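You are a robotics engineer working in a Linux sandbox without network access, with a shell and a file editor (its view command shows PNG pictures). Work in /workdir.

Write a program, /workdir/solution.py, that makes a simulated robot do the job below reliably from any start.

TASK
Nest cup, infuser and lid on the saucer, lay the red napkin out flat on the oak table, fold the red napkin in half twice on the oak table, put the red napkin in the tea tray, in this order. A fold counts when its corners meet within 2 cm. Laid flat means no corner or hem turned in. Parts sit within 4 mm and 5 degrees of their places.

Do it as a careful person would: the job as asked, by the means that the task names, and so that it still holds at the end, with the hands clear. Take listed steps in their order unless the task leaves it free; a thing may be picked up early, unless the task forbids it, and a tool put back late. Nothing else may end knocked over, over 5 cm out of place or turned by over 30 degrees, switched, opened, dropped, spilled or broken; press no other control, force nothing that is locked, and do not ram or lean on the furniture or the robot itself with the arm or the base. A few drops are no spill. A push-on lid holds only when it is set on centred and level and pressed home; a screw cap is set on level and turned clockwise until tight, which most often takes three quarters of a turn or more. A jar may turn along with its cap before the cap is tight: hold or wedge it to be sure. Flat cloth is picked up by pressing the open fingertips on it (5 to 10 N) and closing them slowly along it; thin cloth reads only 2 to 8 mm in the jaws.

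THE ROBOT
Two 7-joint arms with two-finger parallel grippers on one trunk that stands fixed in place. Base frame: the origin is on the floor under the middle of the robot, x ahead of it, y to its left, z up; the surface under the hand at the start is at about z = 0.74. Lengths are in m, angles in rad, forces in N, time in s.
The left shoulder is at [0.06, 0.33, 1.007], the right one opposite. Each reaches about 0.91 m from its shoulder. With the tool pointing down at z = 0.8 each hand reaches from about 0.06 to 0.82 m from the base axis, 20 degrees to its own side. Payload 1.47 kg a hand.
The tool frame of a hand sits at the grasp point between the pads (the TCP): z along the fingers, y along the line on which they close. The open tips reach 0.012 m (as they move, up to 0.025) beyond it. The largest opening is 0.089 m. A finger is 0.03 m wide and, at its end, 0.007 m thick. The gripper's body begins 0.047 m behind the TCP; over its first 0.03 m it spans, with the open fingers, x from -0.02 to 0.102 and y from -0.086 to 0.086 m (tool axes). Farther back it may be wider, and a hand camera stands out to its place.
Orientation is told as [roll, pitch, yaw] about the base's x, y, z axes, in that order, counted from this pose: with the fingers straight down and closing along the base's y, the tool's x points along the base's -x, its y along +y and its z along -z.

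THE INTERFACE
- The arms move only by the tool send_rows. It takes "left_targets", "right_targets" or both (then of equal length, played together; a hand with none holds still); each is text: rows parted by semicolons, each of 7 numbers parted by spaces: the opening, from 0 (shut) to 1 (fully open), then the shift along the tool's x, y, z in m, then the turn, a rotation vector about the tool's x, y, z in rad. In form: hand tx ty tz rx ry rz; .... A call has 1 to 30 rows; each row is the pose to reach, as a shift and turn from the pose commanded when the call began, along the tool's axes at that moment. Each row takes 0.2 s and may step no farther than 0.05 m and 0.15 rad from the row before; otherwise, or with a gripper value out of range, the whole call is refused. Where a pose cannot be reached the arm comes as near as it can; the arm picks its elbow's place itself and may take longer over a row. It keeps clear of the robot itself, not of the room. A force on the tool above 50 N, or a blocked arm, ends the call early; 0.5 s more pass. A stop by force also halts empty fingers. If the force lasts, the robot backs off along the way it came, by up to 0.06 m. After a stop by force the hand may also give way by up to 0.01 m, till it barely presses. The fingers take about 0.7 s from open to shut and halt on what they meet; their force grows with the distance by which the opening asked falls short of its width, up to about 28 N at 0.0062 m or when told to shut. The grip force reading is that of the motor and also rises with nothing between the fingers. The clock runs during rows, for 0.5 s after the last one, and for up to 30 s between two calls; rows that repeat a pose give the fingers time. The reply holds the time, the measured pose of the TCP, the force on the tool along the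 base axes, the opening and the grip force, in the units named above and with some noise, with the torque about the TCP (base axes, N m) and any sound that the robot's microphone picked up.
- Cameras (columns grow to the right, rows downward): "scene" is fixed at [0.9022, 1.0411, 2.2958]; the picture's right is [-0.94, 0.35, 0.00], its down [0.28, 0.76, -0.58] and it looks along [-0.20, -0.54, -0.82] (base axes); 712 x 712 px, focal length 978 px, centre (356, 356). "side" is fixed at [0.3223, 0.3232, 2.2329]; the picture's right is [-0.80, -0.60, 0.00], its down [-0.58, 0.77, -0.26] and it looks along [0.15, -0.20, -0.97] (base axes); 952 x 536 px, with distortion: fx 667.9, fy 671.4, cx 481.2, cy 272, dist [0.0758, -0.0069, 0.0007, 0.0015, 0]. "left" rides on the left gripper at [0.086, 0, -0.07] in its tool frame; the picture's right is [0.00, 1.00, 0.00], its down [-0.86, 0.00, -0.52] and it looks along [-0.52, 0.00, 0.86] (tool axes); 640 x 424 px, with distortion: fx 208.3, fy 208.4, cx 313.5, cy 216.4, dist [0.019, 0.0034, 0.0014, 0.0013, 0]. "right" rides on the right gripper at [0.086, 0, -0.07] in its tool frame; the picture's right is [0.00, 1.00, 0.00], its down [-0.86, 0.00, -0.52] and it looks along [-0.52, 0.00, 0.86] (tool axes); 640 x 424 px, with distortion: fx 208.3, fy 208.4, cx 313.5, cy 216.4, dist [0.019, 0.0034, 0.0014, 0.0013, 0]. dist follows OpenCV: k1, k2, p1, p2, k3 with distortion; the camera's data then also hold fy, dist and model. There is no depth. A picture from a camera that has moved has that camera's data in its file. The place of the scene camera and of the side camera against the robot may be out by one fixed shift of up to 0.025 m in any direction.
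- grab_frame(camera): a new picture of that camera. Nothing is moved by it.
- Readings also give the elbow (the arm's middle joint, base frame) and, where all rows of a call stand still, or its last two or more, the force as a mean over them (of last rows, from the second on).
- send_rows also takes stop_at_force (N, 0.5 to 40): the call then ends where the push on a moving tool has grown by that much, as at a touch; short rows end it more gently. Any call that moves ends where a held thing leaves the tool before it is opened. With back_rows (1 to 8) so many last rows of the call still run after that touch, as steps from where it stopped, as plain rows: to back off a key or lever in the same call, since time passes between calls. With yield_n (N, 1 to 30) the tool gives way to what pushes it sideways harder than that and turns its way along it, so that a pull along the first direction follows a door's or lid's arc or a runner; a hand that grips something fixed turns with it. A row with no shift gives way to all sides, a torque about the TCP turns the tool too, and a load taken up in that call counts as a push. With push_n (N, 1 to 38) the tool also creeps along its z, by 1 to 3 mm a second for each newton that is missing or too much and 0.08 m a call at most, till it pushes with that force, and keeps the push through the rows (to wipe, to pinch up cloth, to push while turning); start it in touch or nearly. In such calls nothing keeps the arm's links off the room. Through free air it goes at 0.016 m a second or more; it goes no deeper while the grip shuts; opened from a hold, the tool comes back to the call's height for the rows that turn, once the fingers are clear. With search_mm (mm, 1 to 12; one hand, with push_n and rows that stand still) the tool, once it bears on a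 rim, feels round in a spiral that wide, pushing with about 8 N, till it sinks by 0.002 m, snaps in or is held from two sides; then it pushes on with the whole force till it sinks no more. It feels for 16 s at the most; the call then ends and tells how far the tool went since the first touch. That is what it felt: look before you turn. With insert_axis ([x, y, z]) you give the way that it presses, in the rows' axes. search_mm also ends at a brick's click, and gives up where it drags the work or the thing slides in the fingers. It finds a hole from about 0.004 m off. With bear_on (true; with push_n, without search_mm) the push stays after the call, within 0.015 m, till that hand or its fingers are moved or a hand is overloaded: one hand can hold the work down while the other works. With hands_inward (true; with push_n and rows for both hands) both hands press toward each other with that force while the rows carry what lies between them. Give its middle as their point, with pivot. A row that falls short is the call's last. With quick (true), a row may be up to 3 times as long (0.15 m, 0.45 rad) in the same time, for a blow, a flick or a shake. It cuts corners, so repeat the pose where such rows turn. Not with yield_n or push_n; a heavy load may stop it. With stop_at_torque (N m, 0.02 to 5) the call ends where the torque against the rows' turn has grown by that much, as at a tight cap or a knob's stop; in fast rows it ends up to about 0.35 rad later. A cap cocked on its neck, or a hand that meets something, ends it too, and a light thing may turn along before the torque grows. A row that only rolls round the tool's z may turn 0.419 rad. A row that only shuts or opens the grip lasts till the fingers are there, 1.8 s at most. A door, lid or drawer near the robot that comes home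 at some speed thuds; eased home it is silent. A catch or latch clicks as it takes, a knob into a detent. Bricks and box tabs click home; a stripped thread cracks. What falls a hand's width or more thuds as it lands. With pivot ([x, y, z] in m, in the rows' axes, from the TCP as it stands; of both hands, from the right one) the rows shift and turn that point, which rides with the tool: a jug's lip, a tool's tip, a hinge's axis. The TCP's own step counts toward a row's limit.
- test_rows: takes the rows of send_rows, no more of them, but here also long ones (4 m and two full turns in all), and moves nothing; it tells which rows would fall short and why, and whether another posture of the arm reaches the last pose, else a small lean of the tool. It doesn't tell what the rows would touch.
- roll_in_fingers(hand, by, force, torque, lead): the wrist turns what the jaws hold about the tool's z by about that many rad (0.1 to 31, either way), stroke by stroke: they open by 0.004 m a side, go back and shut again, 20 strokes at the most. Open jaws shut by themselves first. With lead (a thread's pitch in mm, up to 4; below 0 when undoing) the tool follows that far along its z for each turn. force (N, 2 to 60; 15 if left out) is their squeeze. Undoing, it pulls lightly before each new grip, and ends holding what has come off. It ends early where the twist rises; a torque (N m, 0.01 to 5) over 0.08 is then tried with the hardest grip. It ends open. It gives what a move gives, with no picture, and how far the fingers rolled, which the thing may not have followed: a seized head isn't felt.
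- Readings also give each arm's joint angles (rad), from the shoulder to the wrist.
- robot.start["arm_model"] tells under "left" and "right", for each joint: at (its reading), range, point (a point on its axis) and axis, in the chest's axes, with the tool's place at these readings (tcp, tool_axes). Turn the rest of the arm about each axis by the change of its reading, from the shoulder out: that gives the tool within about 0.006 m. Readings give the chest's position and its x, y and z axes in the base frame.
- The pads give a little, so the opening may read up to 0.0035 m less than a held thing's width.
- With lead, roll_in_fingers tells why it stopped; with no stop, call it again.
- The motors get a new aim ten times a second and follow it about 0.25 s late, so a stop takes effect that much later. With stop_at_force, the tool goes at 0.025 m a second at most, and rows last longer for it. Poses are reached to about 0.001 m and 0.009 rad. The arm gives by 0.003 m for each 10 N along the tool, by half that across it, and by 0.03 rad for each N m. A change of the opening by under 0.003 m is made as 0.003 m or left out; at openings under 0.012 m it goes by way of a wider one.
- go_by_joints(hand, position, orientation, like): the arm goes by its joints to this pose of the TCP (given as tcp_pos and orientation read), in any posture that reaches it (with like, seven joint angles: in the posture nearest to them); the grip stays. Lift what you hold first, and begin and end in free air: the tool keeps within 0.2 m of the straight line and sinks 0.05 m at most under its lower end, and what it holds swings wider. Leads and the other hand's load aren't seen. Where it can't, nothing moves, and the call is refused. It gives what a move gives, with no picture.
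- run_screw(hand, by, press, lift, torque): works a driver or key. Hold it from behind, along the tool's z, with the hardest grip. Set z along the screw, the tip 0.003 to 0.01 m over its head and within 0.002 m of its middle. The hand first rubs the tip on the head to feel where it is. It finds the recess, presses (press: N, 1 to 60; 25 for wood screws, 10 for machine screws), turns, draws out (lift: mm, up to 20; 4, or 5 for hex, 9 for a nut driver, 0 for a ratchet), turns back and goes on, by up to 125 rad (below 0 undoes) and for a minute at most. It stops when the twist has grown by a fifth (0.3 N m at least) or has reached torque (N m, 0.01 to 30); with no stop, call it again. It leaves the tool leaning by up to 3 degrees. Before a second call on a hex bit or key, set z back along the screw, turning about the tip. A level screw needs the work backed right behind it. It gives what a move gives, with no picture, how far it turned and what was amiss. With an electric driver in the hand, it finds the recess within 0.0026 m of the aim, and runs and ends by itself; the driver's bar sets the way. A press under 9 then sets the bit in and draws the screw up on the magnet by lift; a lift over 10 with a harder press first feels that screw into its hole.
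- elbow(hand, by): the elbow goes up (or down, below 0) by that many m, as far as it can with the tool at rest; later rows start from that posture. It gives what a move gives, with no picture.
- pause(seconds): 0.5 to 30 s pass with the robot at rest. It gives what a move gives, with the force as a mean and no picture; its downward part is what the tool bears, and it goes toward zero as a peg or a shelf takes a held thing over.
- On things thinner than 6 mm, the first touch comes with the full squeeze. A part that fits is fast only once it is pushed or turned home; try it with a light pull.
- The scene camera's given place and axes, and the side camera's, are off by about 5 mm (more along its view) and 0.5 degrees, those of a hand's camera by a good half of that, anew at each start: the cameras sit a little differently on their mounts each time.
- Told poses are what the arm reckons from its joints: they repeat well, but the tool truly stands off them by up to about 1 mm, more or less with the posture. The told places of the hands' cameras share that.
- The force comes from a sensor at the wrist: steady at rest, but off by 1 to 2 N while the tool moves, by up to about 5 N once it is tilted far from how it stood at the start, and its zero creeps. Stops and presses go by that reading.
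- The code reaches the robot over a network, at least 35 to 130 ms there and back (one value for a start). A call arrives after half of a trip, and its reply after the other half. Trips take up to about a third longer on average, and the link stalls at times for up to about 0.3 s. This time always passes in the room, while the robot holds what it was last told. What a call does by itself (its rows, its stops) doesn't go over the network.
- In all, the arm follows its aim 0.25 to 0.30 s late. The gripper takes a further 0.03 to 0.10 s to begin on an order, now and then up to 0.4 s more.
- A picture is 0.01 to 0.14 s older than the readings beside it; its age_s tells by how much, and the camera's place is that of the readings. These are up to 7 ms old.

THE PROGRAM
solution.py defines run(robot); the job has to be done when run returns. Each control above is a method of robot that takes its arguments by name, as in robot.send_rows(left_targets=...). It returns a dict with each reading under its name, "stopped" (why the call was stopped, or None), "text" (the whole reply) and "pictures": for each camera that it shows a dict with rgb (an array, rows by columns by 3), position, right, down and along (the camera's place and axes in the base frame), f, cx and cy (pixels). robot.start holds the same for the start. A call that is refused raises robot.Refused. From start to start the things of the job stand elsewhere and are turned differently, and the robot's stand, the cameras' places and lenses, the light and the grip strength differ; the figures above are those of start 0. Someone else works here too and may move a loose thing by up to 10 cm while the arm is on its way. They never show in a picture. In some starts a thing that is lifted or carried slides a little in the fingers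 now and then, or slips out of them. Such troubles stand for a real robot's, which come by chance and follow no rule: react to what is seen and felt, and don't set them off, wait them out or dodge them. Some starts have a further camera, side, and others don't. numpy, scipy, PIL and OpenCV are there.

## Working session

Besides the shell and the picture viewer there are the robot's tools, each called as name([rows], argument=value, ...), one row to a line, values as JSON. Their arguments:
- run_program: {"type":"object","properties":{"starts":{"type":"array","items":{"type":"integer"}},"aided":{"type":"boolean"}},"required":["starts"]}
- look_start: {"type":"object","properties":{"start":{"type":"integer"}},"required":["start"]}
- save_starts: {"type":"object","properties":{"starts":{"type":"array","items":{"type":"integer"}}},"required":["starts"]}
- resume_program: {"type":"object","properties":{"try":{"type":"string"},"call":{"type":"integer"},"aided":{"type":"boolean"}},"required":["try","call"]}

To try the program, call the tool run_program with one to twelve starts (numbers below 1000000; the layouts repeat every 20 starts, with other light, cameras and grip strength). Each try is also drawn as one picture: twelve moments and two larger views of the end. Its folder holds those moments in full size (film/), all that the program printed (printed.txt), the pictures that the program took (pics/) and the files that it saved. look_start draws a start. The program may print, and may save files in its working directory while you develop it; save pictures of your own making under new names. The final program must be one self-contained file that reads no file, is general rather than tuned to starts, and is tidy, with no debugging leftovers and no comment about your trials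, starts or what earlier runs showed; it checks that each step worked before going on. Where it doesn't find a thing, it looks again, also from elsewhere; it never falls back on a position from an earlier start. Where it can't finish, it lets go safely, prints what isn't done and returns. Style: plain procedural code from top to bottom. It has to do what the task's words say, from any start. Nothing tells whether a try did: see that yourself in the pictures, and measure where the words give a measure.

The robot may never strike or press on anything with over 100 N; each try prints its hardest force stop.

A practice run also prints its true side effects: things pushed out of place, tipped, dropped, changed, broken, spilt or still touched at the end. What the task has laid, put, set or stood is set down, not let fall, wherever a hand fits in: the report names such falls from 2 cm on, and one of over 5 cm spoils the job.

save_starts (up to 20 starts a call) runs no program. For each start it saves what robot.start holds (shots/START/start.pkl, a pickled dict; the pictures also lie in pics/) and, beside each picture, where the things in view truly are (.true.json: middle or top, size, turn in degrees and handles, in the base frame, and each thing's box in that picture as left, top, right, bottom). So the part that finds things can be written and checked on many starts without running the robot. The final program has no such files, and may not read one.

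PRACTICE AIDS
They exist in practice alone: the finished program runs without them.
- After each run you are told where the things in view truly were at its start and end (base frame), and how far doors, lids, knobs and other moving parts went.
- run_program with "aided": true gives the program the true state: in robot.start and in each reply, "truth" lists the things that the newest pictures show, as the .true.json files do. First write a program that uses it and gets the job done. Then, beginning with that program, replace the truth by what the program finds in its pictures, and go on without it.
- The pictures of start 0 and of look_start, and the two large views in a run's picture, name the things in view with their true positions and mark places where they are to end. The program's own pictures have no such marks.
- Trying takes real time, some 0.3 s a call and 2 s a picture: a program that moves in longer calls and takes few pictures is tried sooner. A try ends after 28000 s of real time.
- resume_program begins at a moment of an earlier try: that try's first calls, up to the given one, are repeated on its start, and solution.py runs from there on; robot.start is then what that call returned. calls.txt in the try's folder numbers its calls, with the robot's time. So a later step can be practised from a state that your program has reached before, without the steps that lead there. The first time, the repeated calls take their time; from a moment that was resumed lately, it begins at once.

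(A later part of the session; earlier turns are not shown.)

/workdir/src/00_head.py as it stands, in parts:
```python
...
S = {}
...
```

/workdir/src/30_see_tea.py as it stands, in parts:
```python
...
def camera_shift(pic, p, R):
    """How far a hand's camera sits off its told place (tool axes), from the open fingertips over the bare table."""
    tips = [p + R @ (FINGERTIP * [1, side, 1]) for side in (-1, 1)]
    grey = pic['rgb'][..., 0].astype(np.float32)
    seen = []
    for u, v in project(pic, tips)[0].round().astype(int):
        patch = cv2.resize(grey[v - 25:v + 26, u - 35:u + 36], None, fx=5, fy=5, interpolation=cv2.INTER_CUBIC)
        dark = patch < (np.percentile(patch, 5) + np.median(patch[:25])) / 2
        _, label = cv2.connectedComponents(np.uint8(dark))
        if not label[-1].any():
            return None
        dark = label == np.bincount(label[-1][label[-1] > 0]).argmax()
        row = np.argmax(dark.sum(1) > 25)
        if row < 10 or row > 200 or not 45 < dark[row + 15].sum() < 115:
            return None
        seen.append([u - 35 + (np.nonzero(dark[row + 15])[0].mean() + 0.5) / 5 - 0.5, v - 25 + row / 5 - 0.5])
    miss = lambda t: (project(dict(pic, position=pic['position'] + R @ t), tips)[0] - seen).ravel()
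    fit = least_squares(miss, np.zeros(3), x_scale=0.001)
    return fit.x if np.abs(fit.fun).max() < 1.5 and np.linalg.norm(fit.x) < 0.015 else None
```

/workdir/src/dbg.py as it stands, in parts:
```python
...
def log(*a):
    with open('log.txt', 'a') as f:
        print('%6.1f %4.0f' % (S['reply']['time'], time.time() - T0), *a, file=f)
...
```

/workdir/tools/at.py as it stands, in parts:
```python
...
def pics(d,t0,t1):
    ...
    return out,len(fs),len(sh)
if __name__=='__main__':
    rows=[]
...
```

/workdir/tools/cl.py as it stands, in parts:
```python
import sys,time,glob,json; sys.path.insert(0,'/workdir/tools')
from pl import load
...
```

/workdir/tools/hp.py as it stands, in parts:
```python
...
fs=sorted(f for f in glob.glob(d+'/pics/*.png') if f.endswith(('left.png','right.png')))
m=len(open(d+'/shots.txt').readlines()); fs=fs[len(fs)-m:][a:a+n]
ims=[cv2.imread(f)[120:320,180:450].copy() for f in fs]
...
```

View /workdir/view/m.png

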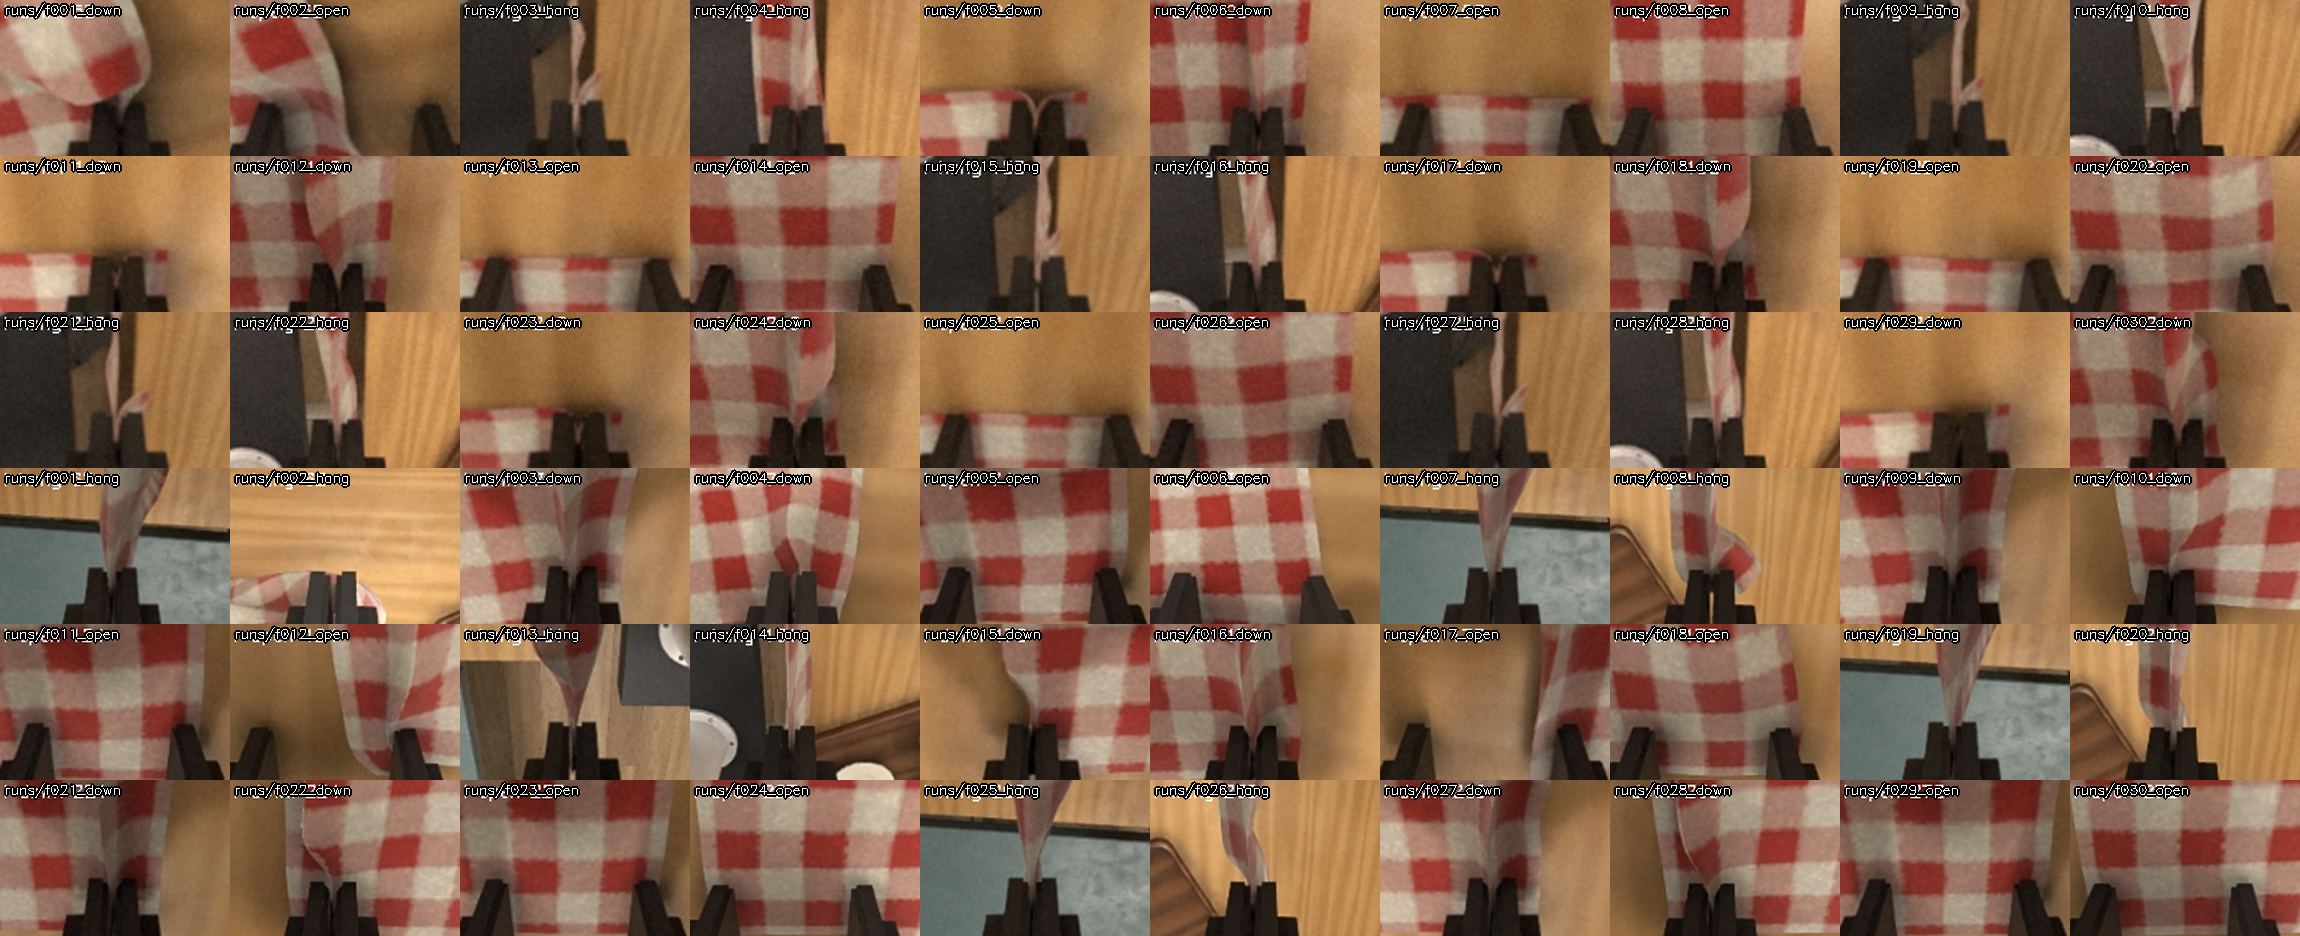

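```bash
cd /workdir; cat > tools/rounds.py <<'E'
import sys,glob,re,numpy as np
for run in sys.argv[1:]:
  for d in sorted(glob.glob('/workdir/runs/%s_start*'%run),key=lambda d:int(d.split('start')[-1])):
    L=re.sub(r'np\.float64|array','',open(d+'/log.txt').read()).splitlines()
    cur=None; print(d.split('/')[-1]); prev=None
    for l in L:
        if ' pair ' in l or ' drag ' in l or ' shake ' in l:
            m=re.findall(r'\]\), ([\d.]+), \d',l); xy=re.findall(r'\[ *([-\d.]+) *, *([-\d.]+) *\]',l)
            cur=[l.split()[2],' '.join(m),' '.join('%.2f,%.2f'%(float(a),float(b)) for a,b in xy)]
        elif cur and ' lay ' in l: cur.append(re.sub(r'[()\[\]]','',l.split('lay')[1]).replace('way','w').replace('half','h').replace(', ',' '))
        elif cur and 'taut' in l: cur.append('T'+l.split('taut')[1].split()[0])
        elif cur and 'stop:' in l: cur.append('STOP '+l.split('stop:')[1].strip()[:22])
        elif cur and 'pinched' in l: cur.append('g'+','.join('%.0f'%(1e4*float(x)) for x in re.findall(r'[\d.]+',l.split('pinched')[1])))
        elif 'TRUE' in l and 'own_corners' in l:
            t=eval(l[l.index('{'):]); c=np.array(t['own_corners'])
            if cur:
                m=c.mean(0); k=np.argsort(np.arctan2(c[:,1]-m[1],c[:,0]-m[0])); c=c[k]
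                s=np.linalg.norm(np.roll(c,-1,0)-c,axis=1)
                print('  %.2f>%.2f'%(prev,t['lies_open']),' '.join('%3.0f'%(1000*x) for x in s),'|',*cur)
            cur=None; prev=t['lies_open']
E
python tools/rounds.py 180 188 | cut -c1-190
```

```text
180_start2
  0.32>0.98 335 326 329 335 | pair 0.96 0.94 0.54,0.27 0.71,0.12 g21,21  w -1 h 0.134 1.9 0 -0.3 0.013 -1.6 -0.65 -1.6 0.051
  0.98>0.98 338 334 334 337 | pair 0.98 0.98 0.61,0.28 0.64,-0.04 g21,21  w 1 h 0.152 1.7 0 -0.1 0.013 -1.5 0 -0.1 0.013
  0.26>0.50 156 272 102 156 | pair 0.7 0.89 0.41,0.17 0.62,0.06 g21,24  w -1 h 0.084 1.8 -0.2 -1.1 0.035 -2.9 0 -1.8 0.013 STOP stopped in row 4 (left T0.164
  0.50>0.54 175 301 107 155 | pair 0.67 0.43 0.55,0.18 0.30,0.01 g0,27
  0.54>0.56 176 298 124 178 | pair 0.48 0.96 0.45,0.22 0.39,-0.10 g48,9
  0.56>0.31 263  96  87 118 | pair 0.49 0.68 0.29,0.17 0.57,0.14 g12,21  w 1 h 0.112 -2.8 0 -1.4 0.035 -1.9 0 -1.4 0.035 T0.261
180_start3
  0.37>0.58 333 215 166 266 | drag 0.94 0.7 0.51,0.52 0.63,0.31 g21
  0.58>0.60 334 235 158 269 | pair 0.91 0.92 0.44,0.45 0.35,0.20 g0,21
  0.60>0.99 331 333 331 331 | pair 0.96 0.92 0.66,0.25 0.33,0.20 g21,21  w 1 h 0.140 -3.0 0 1.4 0.013 -1.6 -0.2 1.6 0.051
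180_start4
  0.36>0.37 157  69 170 283 | drag 0.82 0.95 0.57,0.52 0.67,0.27 g0
  0.37>0.66 265 231 187 321 | drag 0.84 0.94 0.57,0.52 0.66,0.26 g12 STOP stopped in row 2 (left
  0.66>0.68 257 254 193 312 | pair 0.88 0.68 0.47,0.44 0.37,0.13 g0,20
  0.68>0.97 331 328 322 333 | pair 0.66 0.95 0.64,0.40 0.63,0.13 g109,20  w 1 h 0.117 -2.9 0 0.0 0.035 -1.6 -0.2 0.0 0.013 T0.283
  0.28>0.28  28  60  20  43 | pair 0.64 0.96 0.57,0.26 0.63,0.07 g0,27
  0.28>0.27  25  92  24  59 | pair 0.85 0.55 0.42,0.17 0.52,0.03 g27,24  w -1 h 0.059 -1.1 0.35 -0.5 0.013 -2.5 -0.2 -0.5 0.035 STOP stopped in row 3 (righ T0.110
  0.27>0.27  29  98  21  66 | pair 0.84 0.83 0.46,0.37 0.32,0.18 g20,9 STOP [('right hand out of r STOP [('right hand out of r
  0.27>0.61 288 331  70 326 | pair 0.6 0.78 0.44,0.38 0.49,0.22 g20,20  w 1 h 0.052 -1.3 0.2 -0.3 0.035 1.8 0.35 -0.3 0.035 STOP stopped in row 4 (left T0.102
180_start5
  0.31>0.72 285 293 175 288 | pair 0.97 0.57 0.50,0.36 0.65,0.18 g24,116  w -1 h 0.088 2.8 0 -1.2 0.013 -1.6 -0.65 -0.7 0.035 STOP stopped in row 22 (lef T0.243
  0.72>0.92 310 303 333 335 | pair 0.96 0.53 0.61,-0.04 0.33,-0.05 g20,20  w 1 h 0.125 -3.1 0 1.6 0.013 -2.5 0 1.3 0.035 STOP stopped in row 6 (righ T0.252
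  0.92>1.00 331 330 337 335 | pair 0.95 0.95 0.31,0.27 0.64,0.25 g20,20  w 1 h 0.152 3.0 -0.2 -1.5 0.013 -3.1 -0.5 -1.6 0.013
180_start6
  0.33>0.66 331 207 227 329 | drag 0.95 0.66 0.50,0.50 0.65,0.31 g22
  0.66>0.94 327 326 334 317 | pair 0.96 0.85 0.40,0.38 0.34,0.06 g22,22  w -1 h 0.152 -1.9 0 0.3 0.013 -1.4 0 -0.2 0.013
  0.94>0.93 332 314 318 328 | pair 0.96 0.95 0.62,0.36 0.61,0.04 g15,19  w 1 h 0.152 -1.6 0 0.0 0.013 -1.6 0 -0.0 0.013
  0.93>0.93 279 328 329 335 | pair 0.79 0.96 0.64,0.05 0.31,0.03 g19,19  w 1 h 0.146 -2.9 0 1.5 0.035 -3.1 -0.2 1.5 0.013
  0.93>0.94 277 325 332 337 | pair 0.93 0.7 0.63,0.36 0.60,0.04 STOP stopped in row 3 (righ g22,7
  0.94>0.94 331 264 309 336 | pair 0.81 0.96 0.61,0.04 0.31,0.05 g33,19  w 1 h 0.136 3.1 0 1.6 0.013 -3.1 -0.2 1.6 0.013 STOP stopped in row 5 (left T0.272
  0.94>1.00 337 330 331 329 | pair 0.56 0.94 0.63,0.06 0.30,0.05 g19,19  w 1 h 0.146 3.1 0 1.5 0.035 3.1 -0.2 1.6 0.013
180_start11
188_start20
  0.32>0.72 327 252 220 312 | drag 0.92 0.52 0.59,0.52 0.68,0.29 g17
  0.72>0.95 312 328 331 332 | pair 0.88 0.98 0.69,0.35 0.69,0.09 g20,23  w 1 h 0.152 1.9 0 -0.3 0.013 -1.6 -0.35 0.0 0.013
  0.95>0.98 334 328 319 335 | pair 0.42 0.98 0.64,0.05 0.34,0.01 g20,20  w 1 h 0.142 -3.1 0 1.4 0.035 -3.0 -0.2 1.5 0.013
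  0.98>0.99 321 311 335 332 | pair 0.95 0.96 0.64,0.06 0.31,0.04 g20,17  w 1 h 0.152 -3.0 0 1.5 0.013 -3.0 0 1.5 0.013
  0.99>0.99 287 292 333 334 | pair 0.96 0.56 0.64,0.37 0.63,0.06 g20,23  w 1 h 0.146 -1.6 0 0.0 0.013 -2.7 0 -0.5 0.035
  0.99>0.98 335 292 299 333 | pair 0.95 0.95 0.64,0.36 0.31,0.36 g20,23  w -1 h 0.140 -3.1 0 1.6 0.013 -1.6 -0.65 1.6 0.051
  0.98>1.00 333 338 335 328 | pair 0.98 0.95 0.65,0.05 0.32,0.02 g23,20  w 1 h 0.152 -3.1 0 1.5 0.013 -3.0 0 1.5 0.013
188_start27
  0.24>0.25  88  65 127 171 | drag 0.9 0.66 0.47,0.45 0.62,0.34 g0
  0.25>0.44 323 163 142 230 | drag 0.91 0.75 0.47,0.45 0.64,0.37 g19
  0.44>0.84 272 317 310 334 | pair 0.98 0.35 0.67,0.30 0.38,0.18 g19,32  w 1 h 0.142 -2.8 0 1.3 0.013 -2.5 -0.35 1.2 0.035
  0.84>0.95 333 302 329 334 | pair 0.38 0.97 0.64,0.16 0.36,0.15 g24,19  w 1 h 0.127 1.9 0 2.0 0.03 -2.9 -0.65 1.3 0.013 T0.288
  0.95>0.95 333 302 329 334 | pair 0.96 0.97 0.64,0.17 0.31,0.15 STOP [('right hand out of r STOP [('right hand out of r STOP [('right hand out of r
  0.95>0.95 333 302 329 334 | pair 0.96 0.98 0.64,0.17 0.31,0.15 STOP [('right hand out of r STOP [('right hand out of r
  0.95>0.95 335 312 324 335 | pair 0.44 0.95 0.63,0.48 0.64,0.17 g29,19  w 1 h 0.142 3.1 0 0.2 0.035 -1.4 -0.5 -0.2 0.013
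  0.95>1.00 334 317 312 330 | pair 0.97 0.97 0.64,0.18 0.31,0.14 g19,19  w 1 h 0.152 -2.9 0 1.3 0.013 -3.0 -0.5 1.5 0.013
  1.00>0.92 332 284 291 332 | pair 0.74 0.98 0.64,0.46 0.64,0.16 g16,19  w 1 h 0.142 3.1 0 0.4 0.035 -1.5 -0.35 -0.1 0.013
  0.92>0.98 334 330 331 327 | pair 0.96 0.94 0.64,0.18 0.31,0.17 g19,19  w 1 h 0.141 1.7 -0.65 1.4 0.051 3.1 -0.2 1.6 0.013 STOP stopped in row 3 (left
188_start28
  0.31>0.48 331 170 142 234 | drag 0.97 0.97 0.55,0.42 0.70,0.24 g15
  0.48>0.37 241  62 158 429 | pair 0.88 0.85 0.48,0.41 0.33,0.23 g15,20  w -1 h 0.152 -1.9 0 0.3 0.013 -1.9 0 0.3 0.013 STOP stopped in row 3 (left
  0.37>0.89 305 319 322 331 | pair 0.96 0.56 0.71,0.36 0.60,0.24 g15,20  w 1 h 0.082 -2.4 0 0.8 0.013 -1.5 -0.5 -0.9 0.035 STOP stopped in row 2 (righ T0.271
  0.89>0.91 334 315 322 304 | pair 0.47 0.95 0.63,0.16 0.33,0.14 g20,20  w 1 h 0.142 2.5 0 1.7 0.035 -3.0 -0.65 1.5 0.013
  0.91>0.91 334 315 322 304 | pair 0.94 0.96 0.64,0.19 0.31,0.17 STOP [('right hand out of r
  0.91>0.91 334 315 322 304 | pair 0.95 0.96 0.64,0.19 0.31,0.17 STOP [('right hand out of r STOP [('right hand out of r
  0.91>1.00 329 329 324 327 | pair 0.6 0.95 0.61,0.50 0.64,0.19 g20,20  w 1 h 0.142 -3.0 0 -0.1 0.035 -1.5 -0.5 -0.1 0.013
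  1.00>1.00 329 329 324 327 | pair 0.93 0.97 0.64,0.19 0.31,0.17 STOP [('right hand out of r
  1.00>0.99 328 333 330 323 | pair 0.92 0.95 0.64,0.19 0.31,0.17 g20,20  w 1 h 0.140 1.7 -0.5 1.5 0.051 -3.0 -0.35 1.5 0.013
  0.99>0.99 328 333 330 323 | pair 0.94 0.95 0.64,0.20 0.31,0.16 STOP [('right hand out of r STOP [('right hand out of r
  0.99>0.99 334 330 332 326 | pair 0.9 0.93 0.60,0.53 0.64,0.20 g20,20  w 1 h 0.152 -1.4 0 -0.1 0.013 -1.3 -0.65 -0.3 0.013
  0.99>0.99 334 330 332 326 | pair 0.98 0.95 0.64,0.18 0.31,0.16 STOP [('right hand out of r STOP [('right hand out of r
  0.99>1.00 334 336 330 327 | pair 0.95 0.97 0.63,0.50 0.64,0.18 g15,20  w 1 h 0.152 -1.6 0 0.0 0.013 -1.5 -0.35 -0.1 0.013
  1.00>1.00 334 336 330 327 | pair 0.98 0.97 0.64,0.17 0.30,0.17 STOP [('right hand out of r
188_start32
  0.32>0.43 300  99 176 305 | drag 0.96 0.57 0.55,0.43 0.65,0.24 g23
  0.43>0.45 316 100 193 309 | pair 0.97 0.8 0.43,0.23 0.31,-0.05 g0,17
  0.45>0.99 326 328 332 334 | pair 0.91 0.91 0.41,0.23 0.29,-0.05 g20,20  w -1 h 0.152 -2.1 0 0.5 0.013 -1.7 0 0.1 0.013
  0.27>0.33 152 103 176 128 | shake   g20
  0.33>0.34 180  48 183 407 | pair 0.87 0.87 0.57,0.20 0.60,0.01 g20,20  w 1 h 0.152 2.4 0 -0.9 0.013 1.7 0.35 -0.2 0.013 STOP stopped in row 7 (righ
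  0.34>0.48 257 181 304 147 | pair 0.97 0.76 0.66,0.17 0.52,0.02 g20,20  w 1 h 0.086 -1.8 0 0.2 0.013 2.8 -0.2 0.3 0.035 STOP stopped in row 4 (righ T0.166
  0.48>0.97 333 324 305 333 | pair 0.7 0.95 0.63,0.20 0.34,0.11 g20,20  w -1 h 0.142 -3.1 0 1.3 0.035 -2.8 0 1.3 0.013
188_start33
  0.32>0.47 251  92 115 269 | drag 0.95 0.73 0.57,0.39 0.71,0.21 g27
  0.47>0.64 303 253 111 254 | pair 0.79 0.43 0.50,0.32 0.36,0.08 g20,27  w -1 h 0.120 -3.1 0 0.5 0.035 -2.2 0 0.5 0.035 STOP stopped in row 5 (righ T0.240
  0.64>0.94 283 302 334 324 | pair 0.96 0.47 0.60,0.20 0.30,0.08 g20,27  w 1 h 0.142 -2.6 0 1.1 0.013 -2.1 0 1.2 0.035
  0.94>0.93 287 312 332 324 | pair 0.91 0.65 0.64,0.37 0.63,0.05 g20,75  w 1 h 0.142 -1.7 0 0.1 0.013 -3.1 0 0.0 0.035
  0.93>0.88 304 287 299 334 | pair 0.61 0.87 0.62,0.03 0.32,0.02 g20,20  w 1 h 0.131 -3.0 0 1.6 0.035 3.1 -0.2 1.6 0.013 STOP stopped in row 6 (righ T0.265
  0.88>0.80 277 310 297 278 | pair 0.49 0.95 0.63,0.10 0.34,0.01 g20,20  w 1 h 0.129 3.0 0 1.3 0.035 -3.0 0 1.4 0.013 STOP stopped in row 8 (righ T0.266
  0.80>0.96 329 302 329 326 | pair 0.76 0.96 0.60,0.06 0.30,0.07 g20,20  w 1 h 0.131 3.0 0 1.7 0.035 -3.1 -0.35 1.6 0.013 STOP stopped in row 4 (left T0.255
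  0.96>0.98 327 333 334 331 | pair 0.91 0.94 0.64,0.08 0.31,0.06 g20,20  w 1 h 0.152 -3.0 0 1.5 0.013 -3.1 -0.2 1.5 0.013
188_start34
  0.34>0.71 335 322 157 287 | drag 0.51 0.94 0.74,0.46 0.55,0.42 g25
  0.71>0.94 269 336 335 334 | pair 0.95 0.97 0.59,0.43 0.66,0.12 g25,21  w 1 h 0.152 1.9 0 -0.3 0.013 -1.4 -0.35 -0.2 0.013
  0.94>0.90 232 332 334 335 | pair 0.96 0.93 0.64,0.37 0.61,0.04 g21,25  w 1 h 0.152 -1.7 0 0.1 0.013 -1.6 0 0.0 0.013
  0.90>0.75 316 244 215 261 | pair 0.54 0.95 0.60,0.04 0.34,0.01 g15,21  w 1 h 0.118 -3.0 0 1.7 0.035 -3.0 -0.2 1.4 0.013 STOP stopped in row 7 (left T0.241
  0.75>0.75 323 248 217 262 | pair 0.84 0.94 0.29,0.33 0.30,0.06 g0,25
  0.75>0.92 334 322 273 330 | pair 0.78 0.96 0.29,0.33 0.29,0.06 g25,21  w -1 h 0.117 -3.0 0 -0.1 0.035 -1.6 0 0.0 0.013 STOP stopped in row 14 (lef T0.266
  0.92>0.98 333 330 335 332 | pair 0.86 0.95 0.62,0.06 0.28,0.06 g25,21  w 1 h 0.152 -3.0 0 1.5 0.013 3.1 -0.2 1.6 0.013
```

```bash
cd /workdir; cat runs/188_start20/pics/005_right.json | head -c 700; echo; cat > tools/mkviews.py <<'E'
import sys,glob,re,json,pickle,numpy as np,cv2,os
sys.path.insert(0,'/workdir/tools'); from at import pics
src=''.join(open(f).read() for f in sorted(glob.glob('/workdir/src/[0-9]*.py')))
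G={'log':lambda *a:None}; exec(src,G); S=G['S']
from scipy.spatial.transform import Rotation
def load(f,s):
    j=json.load(open(f[:-4]+'.json')); pic={k:(np.array(v) if isinstance(v,list) else v) for k,v in j.items()}
    pic['rgb']=cv2.imread(f)[:,:,::-1].copy()
    cam=np.array([[0,1,0],[-0.857,0,-0.515],[-0.515,0,0.857]]).T
    R=np.array([pic['right'],pic['down'],pic['along']]).T@cam.T
    pic['position']=pic['position']+R@np.array([float(x) for x in s[3:6]])
    return pic
def views(d):
    if not os.path.exists(d+'/shots.txt') or not os.path.exists(d+'/log.txt'): return
    o,n,m=pics(d,0,1e9)
    if n<m: return
    for l in open(d+'/log.txt'):
        if 'TRUE' in l and 'own_corners' in l:
            t=eval(l[l.index('{'):]); tm=float(l.split()[0])
            c=[(f,s) for f,s in o if abs(float(s[2])-tm)<0.06]
            if c: yield tm,t,c[-1]
if __name__=='__main__':
    out=[]
    for d in sorted(glob.glob('/workdir/runs/*_start*')):
        if int(d.split('/')[-1][:3])<int(sys.argv[1]): continue
        for tm,t,(f,s) in views(d):
            c=np.array(t['own_corners']); D=np.sort(np.linalg.norm(c[:,None]-c,axis=-1)[np.triu_indices(4,1)])
            kind='flat' if t['lies_open']>0.9 else 'strip' if D[1]<0.06 and D[2]>0.28 else 'packet' if D[-1]<0.06 and t['lies_open']<0.33 else None
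            if kind: out.append((kind,d.split('/')[-1],tm,t,f,s,D))
    pickle.dump(out,open('/workdir/view/index.pkl','wb'))
    from collections import Counter; print(Counter(o[0] for o in out))
    for o in out:
        if o[0]=='packet': print(o[1],o[2],int(o[6][-1]*1000),end=' | ')
E
python tools/mkviews.py 41
```

```text
{"position": [0.5803, -0.0665, 1.0503], "right": [-1.0, -0.0026, 0.0003], "down": [-0.0021, 0.8555, 0.5178], "along": [-0.0016, 0.5178, -0.8555], "f": 208.3, "cx": 313.5, "cy": 216.4, "fy": 208.4, "dist": [0.019, 0.0034, 0.0014, 0.0013, 0], "model": "radial", "age_s": 0.033}
Counter({'flat': 152, 'strip': 94, 'packet': 58})
061_start10 311.0 4 | 062_start10 315.3 27 | 062_start10 358.4 26 | 066_start10 317.0 28 | 075_start16 259.3 45 | 077_start16 255.8 51 | 079_start16 259.6 33 | 098_start16 256.9 51 | 110_start16 255.9 20 | 111_start16 282.6 23 | 115_start16 278.6 53 | 119_start16 275.2 49 | 120_start16 266.9 45 | 123_start16 281.6 34 | 124_start16 279.8 28 | 125_start16 282.0 32 | 126_start16 272.4 50 | 129_start16 273.0 25 | 130_start16 269.9 23 | 142_start16 261.5 54 | 143_start16 256.2 34 | 158_start2 452.6 32 | 158_start6 684.6 28 | 160_start16 262.4 30 | 161_start16 266.6 34 | 162_start16 280.6 28 | 163_start16 278.2 20 | 164_start16 284.2 17 | 167_start16 278.9 15 | 168_start16 279.2 14 | 169_start16 280.6 15 | 170_start16 279.8 15 | 170_start16 317.1 31 | 171_start16 280.1 16 | 171_start16 322.1 18 | 172_start16 281.5 15 | 173_start16 281.5 15 | 173_start16 323.7 27 | 174_start16 281.5 15 | 174_start16 329.5 16 | 175_start16 281.5 15 | 175_start16 318.3 44 | 176_start16 281.5 15 | 176_start16 318.5 21 | 177_start16 281.5 15 | 177_start16 324.0 20 | 178_start16 281.5 15 | 178_start16 322.0 25 | 179_start16 281.5 15 | 179_start16 328.8 21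 | 180_start2 341.2 25 | 180_start3 357.5 13 | 180_start5 395.4 11 | 182_start4 360.0 28 | 184_start4 369.5 22 | 188_start20 584.6 40 | 188_start32 349.3 30 | 188_start34 600.9 41 | 
```

```bash
cd /workdir; cat > tools/mkmaps.py <<'E'
import sys; sys.path.insert(0,'/workdir/tools')
from mkviews import *
lay=json.load(open('/workdir/layouts.json'))
idx=pickle.load(open('/workdir/view/index.pkl','rb')); out=[]; seen=set()
for kind,d,tm,t,f,s,D in idx:
    key=(d.split('start')[1],str(t['own_corners']))
    if key in seen: continue
    seen.add(key)
    m=re.search(r"edge ([\d.]+)",open('/workdir/runs/'+d+'/log.txt').read())
    n=int(d.split('start')[1])%20
    c=np.array(t['own_corners'])
    S.update(edge=float(m.group(1)) if m else {16:0.542,10:0.55}.get(n,0.56),tray=np.array([5.,5.])); S['tray way']=np.array([1.,0])
    if c[:,2].min()>0.7455: continue
    pic=load(f,s); v=G['map_cloth'](pic,np.array(t['centre'][:2]),0.3)
    if v is None or not v['whole']: print('skip',d,tm,kind); continue
    v['tips']=G['find_tips'](v); v['top']=np.uint8(np.clip(v['top']-8,0,255)); v['cam']=pic['position']
    out.append((kind,d,tm,t,D,v))
pickle.dump(out,open('/workdir/view/maps.pkl','wb'))
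from collections import Counter; print(Counter(o[0] for o in out))
E
python tools/mkmaps.py 2>&1 | tail -12
cat > tools/pk.py <<'E'
import sys; sys.path.insert(0,'/workdir/tools')
from mkviews import *
M=pickle.load(open('/workdir/view/maps.pkl','rb')); ims=[]
for kind,d,tm,t,D,v in sorted(M,key=lambda m:m[4][-1]):
    if kind!='packet': continue
    c=np.array(t['own_corners'])[:,:2]; mid,al,size=G['oblong'](v)
    q=c.mean(0)-mid; ac=al[::-1]*[-1,1]; al=al*np.sign(q@al); ac=ac*np.sign(q@ac)
    o=mid+al*0.085+ac*0.085
    g=np.arange(-0.075,0.025,0.0004); P=o+g[::-1,None,None]*al+g[None,:,None]*ac
    ij=np.float32((P-v['corner'])/0.001); im=cv2.remap(v['top'],ij[...,1],ij[...,0],cv2.INTER_CUBIC)[:,:,::-1].copy()
    px=lambda p:(int(((p-o)@ac+0.075)/0.0004),int(len(g)-1-((p-o)@al+0.075)/0.0004))
    for p in v['outline'][::2]: cv2.circle(im,px(p),1,(255,0,0),-1)
    z=np.array(t['own_corners'])[:,2]
    for p,k in zip(c,np.argsort(np.argsort(z))): cv2.circle(im,px(p),4,(0,255,0) if k==3 else (255,255,0),2)
    cv2.putText(im,'%s %d  %.0fx%.0f %.3f'%(d[:3],D[-1]*1000,*(size*1000),v['area']/size.prod()),(2,14),0,0.5,(255,255,255),1); ims.append(im)
while len(ims)%8: ims.append(ims[0]*0)
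cv2.imwrite('/workdir/view/m.png',np.vstack([np.hstack(ims[i:i+8]) for i in range(0,len(ims),8)]))
E
python tools/pk.py
```

```text
skip 156_start2 325.6 flat
skip 156_start2 381.7 strip
skip 156_start4 244.1 flat
skip 156_start4 291.6 flat
skip 156_start4 335.1 strip
skip 156_start5 315.6 flat
skip 156_start5 362.3 strip
skip 156_start6 200.2 flat
skip 156_start6 252.1 strip
skip 163_start16 278.2 packet
skip 164_start16 284.2 packet
Counter({'flat': 107, 'packet': 46, 'strip': 29})
```

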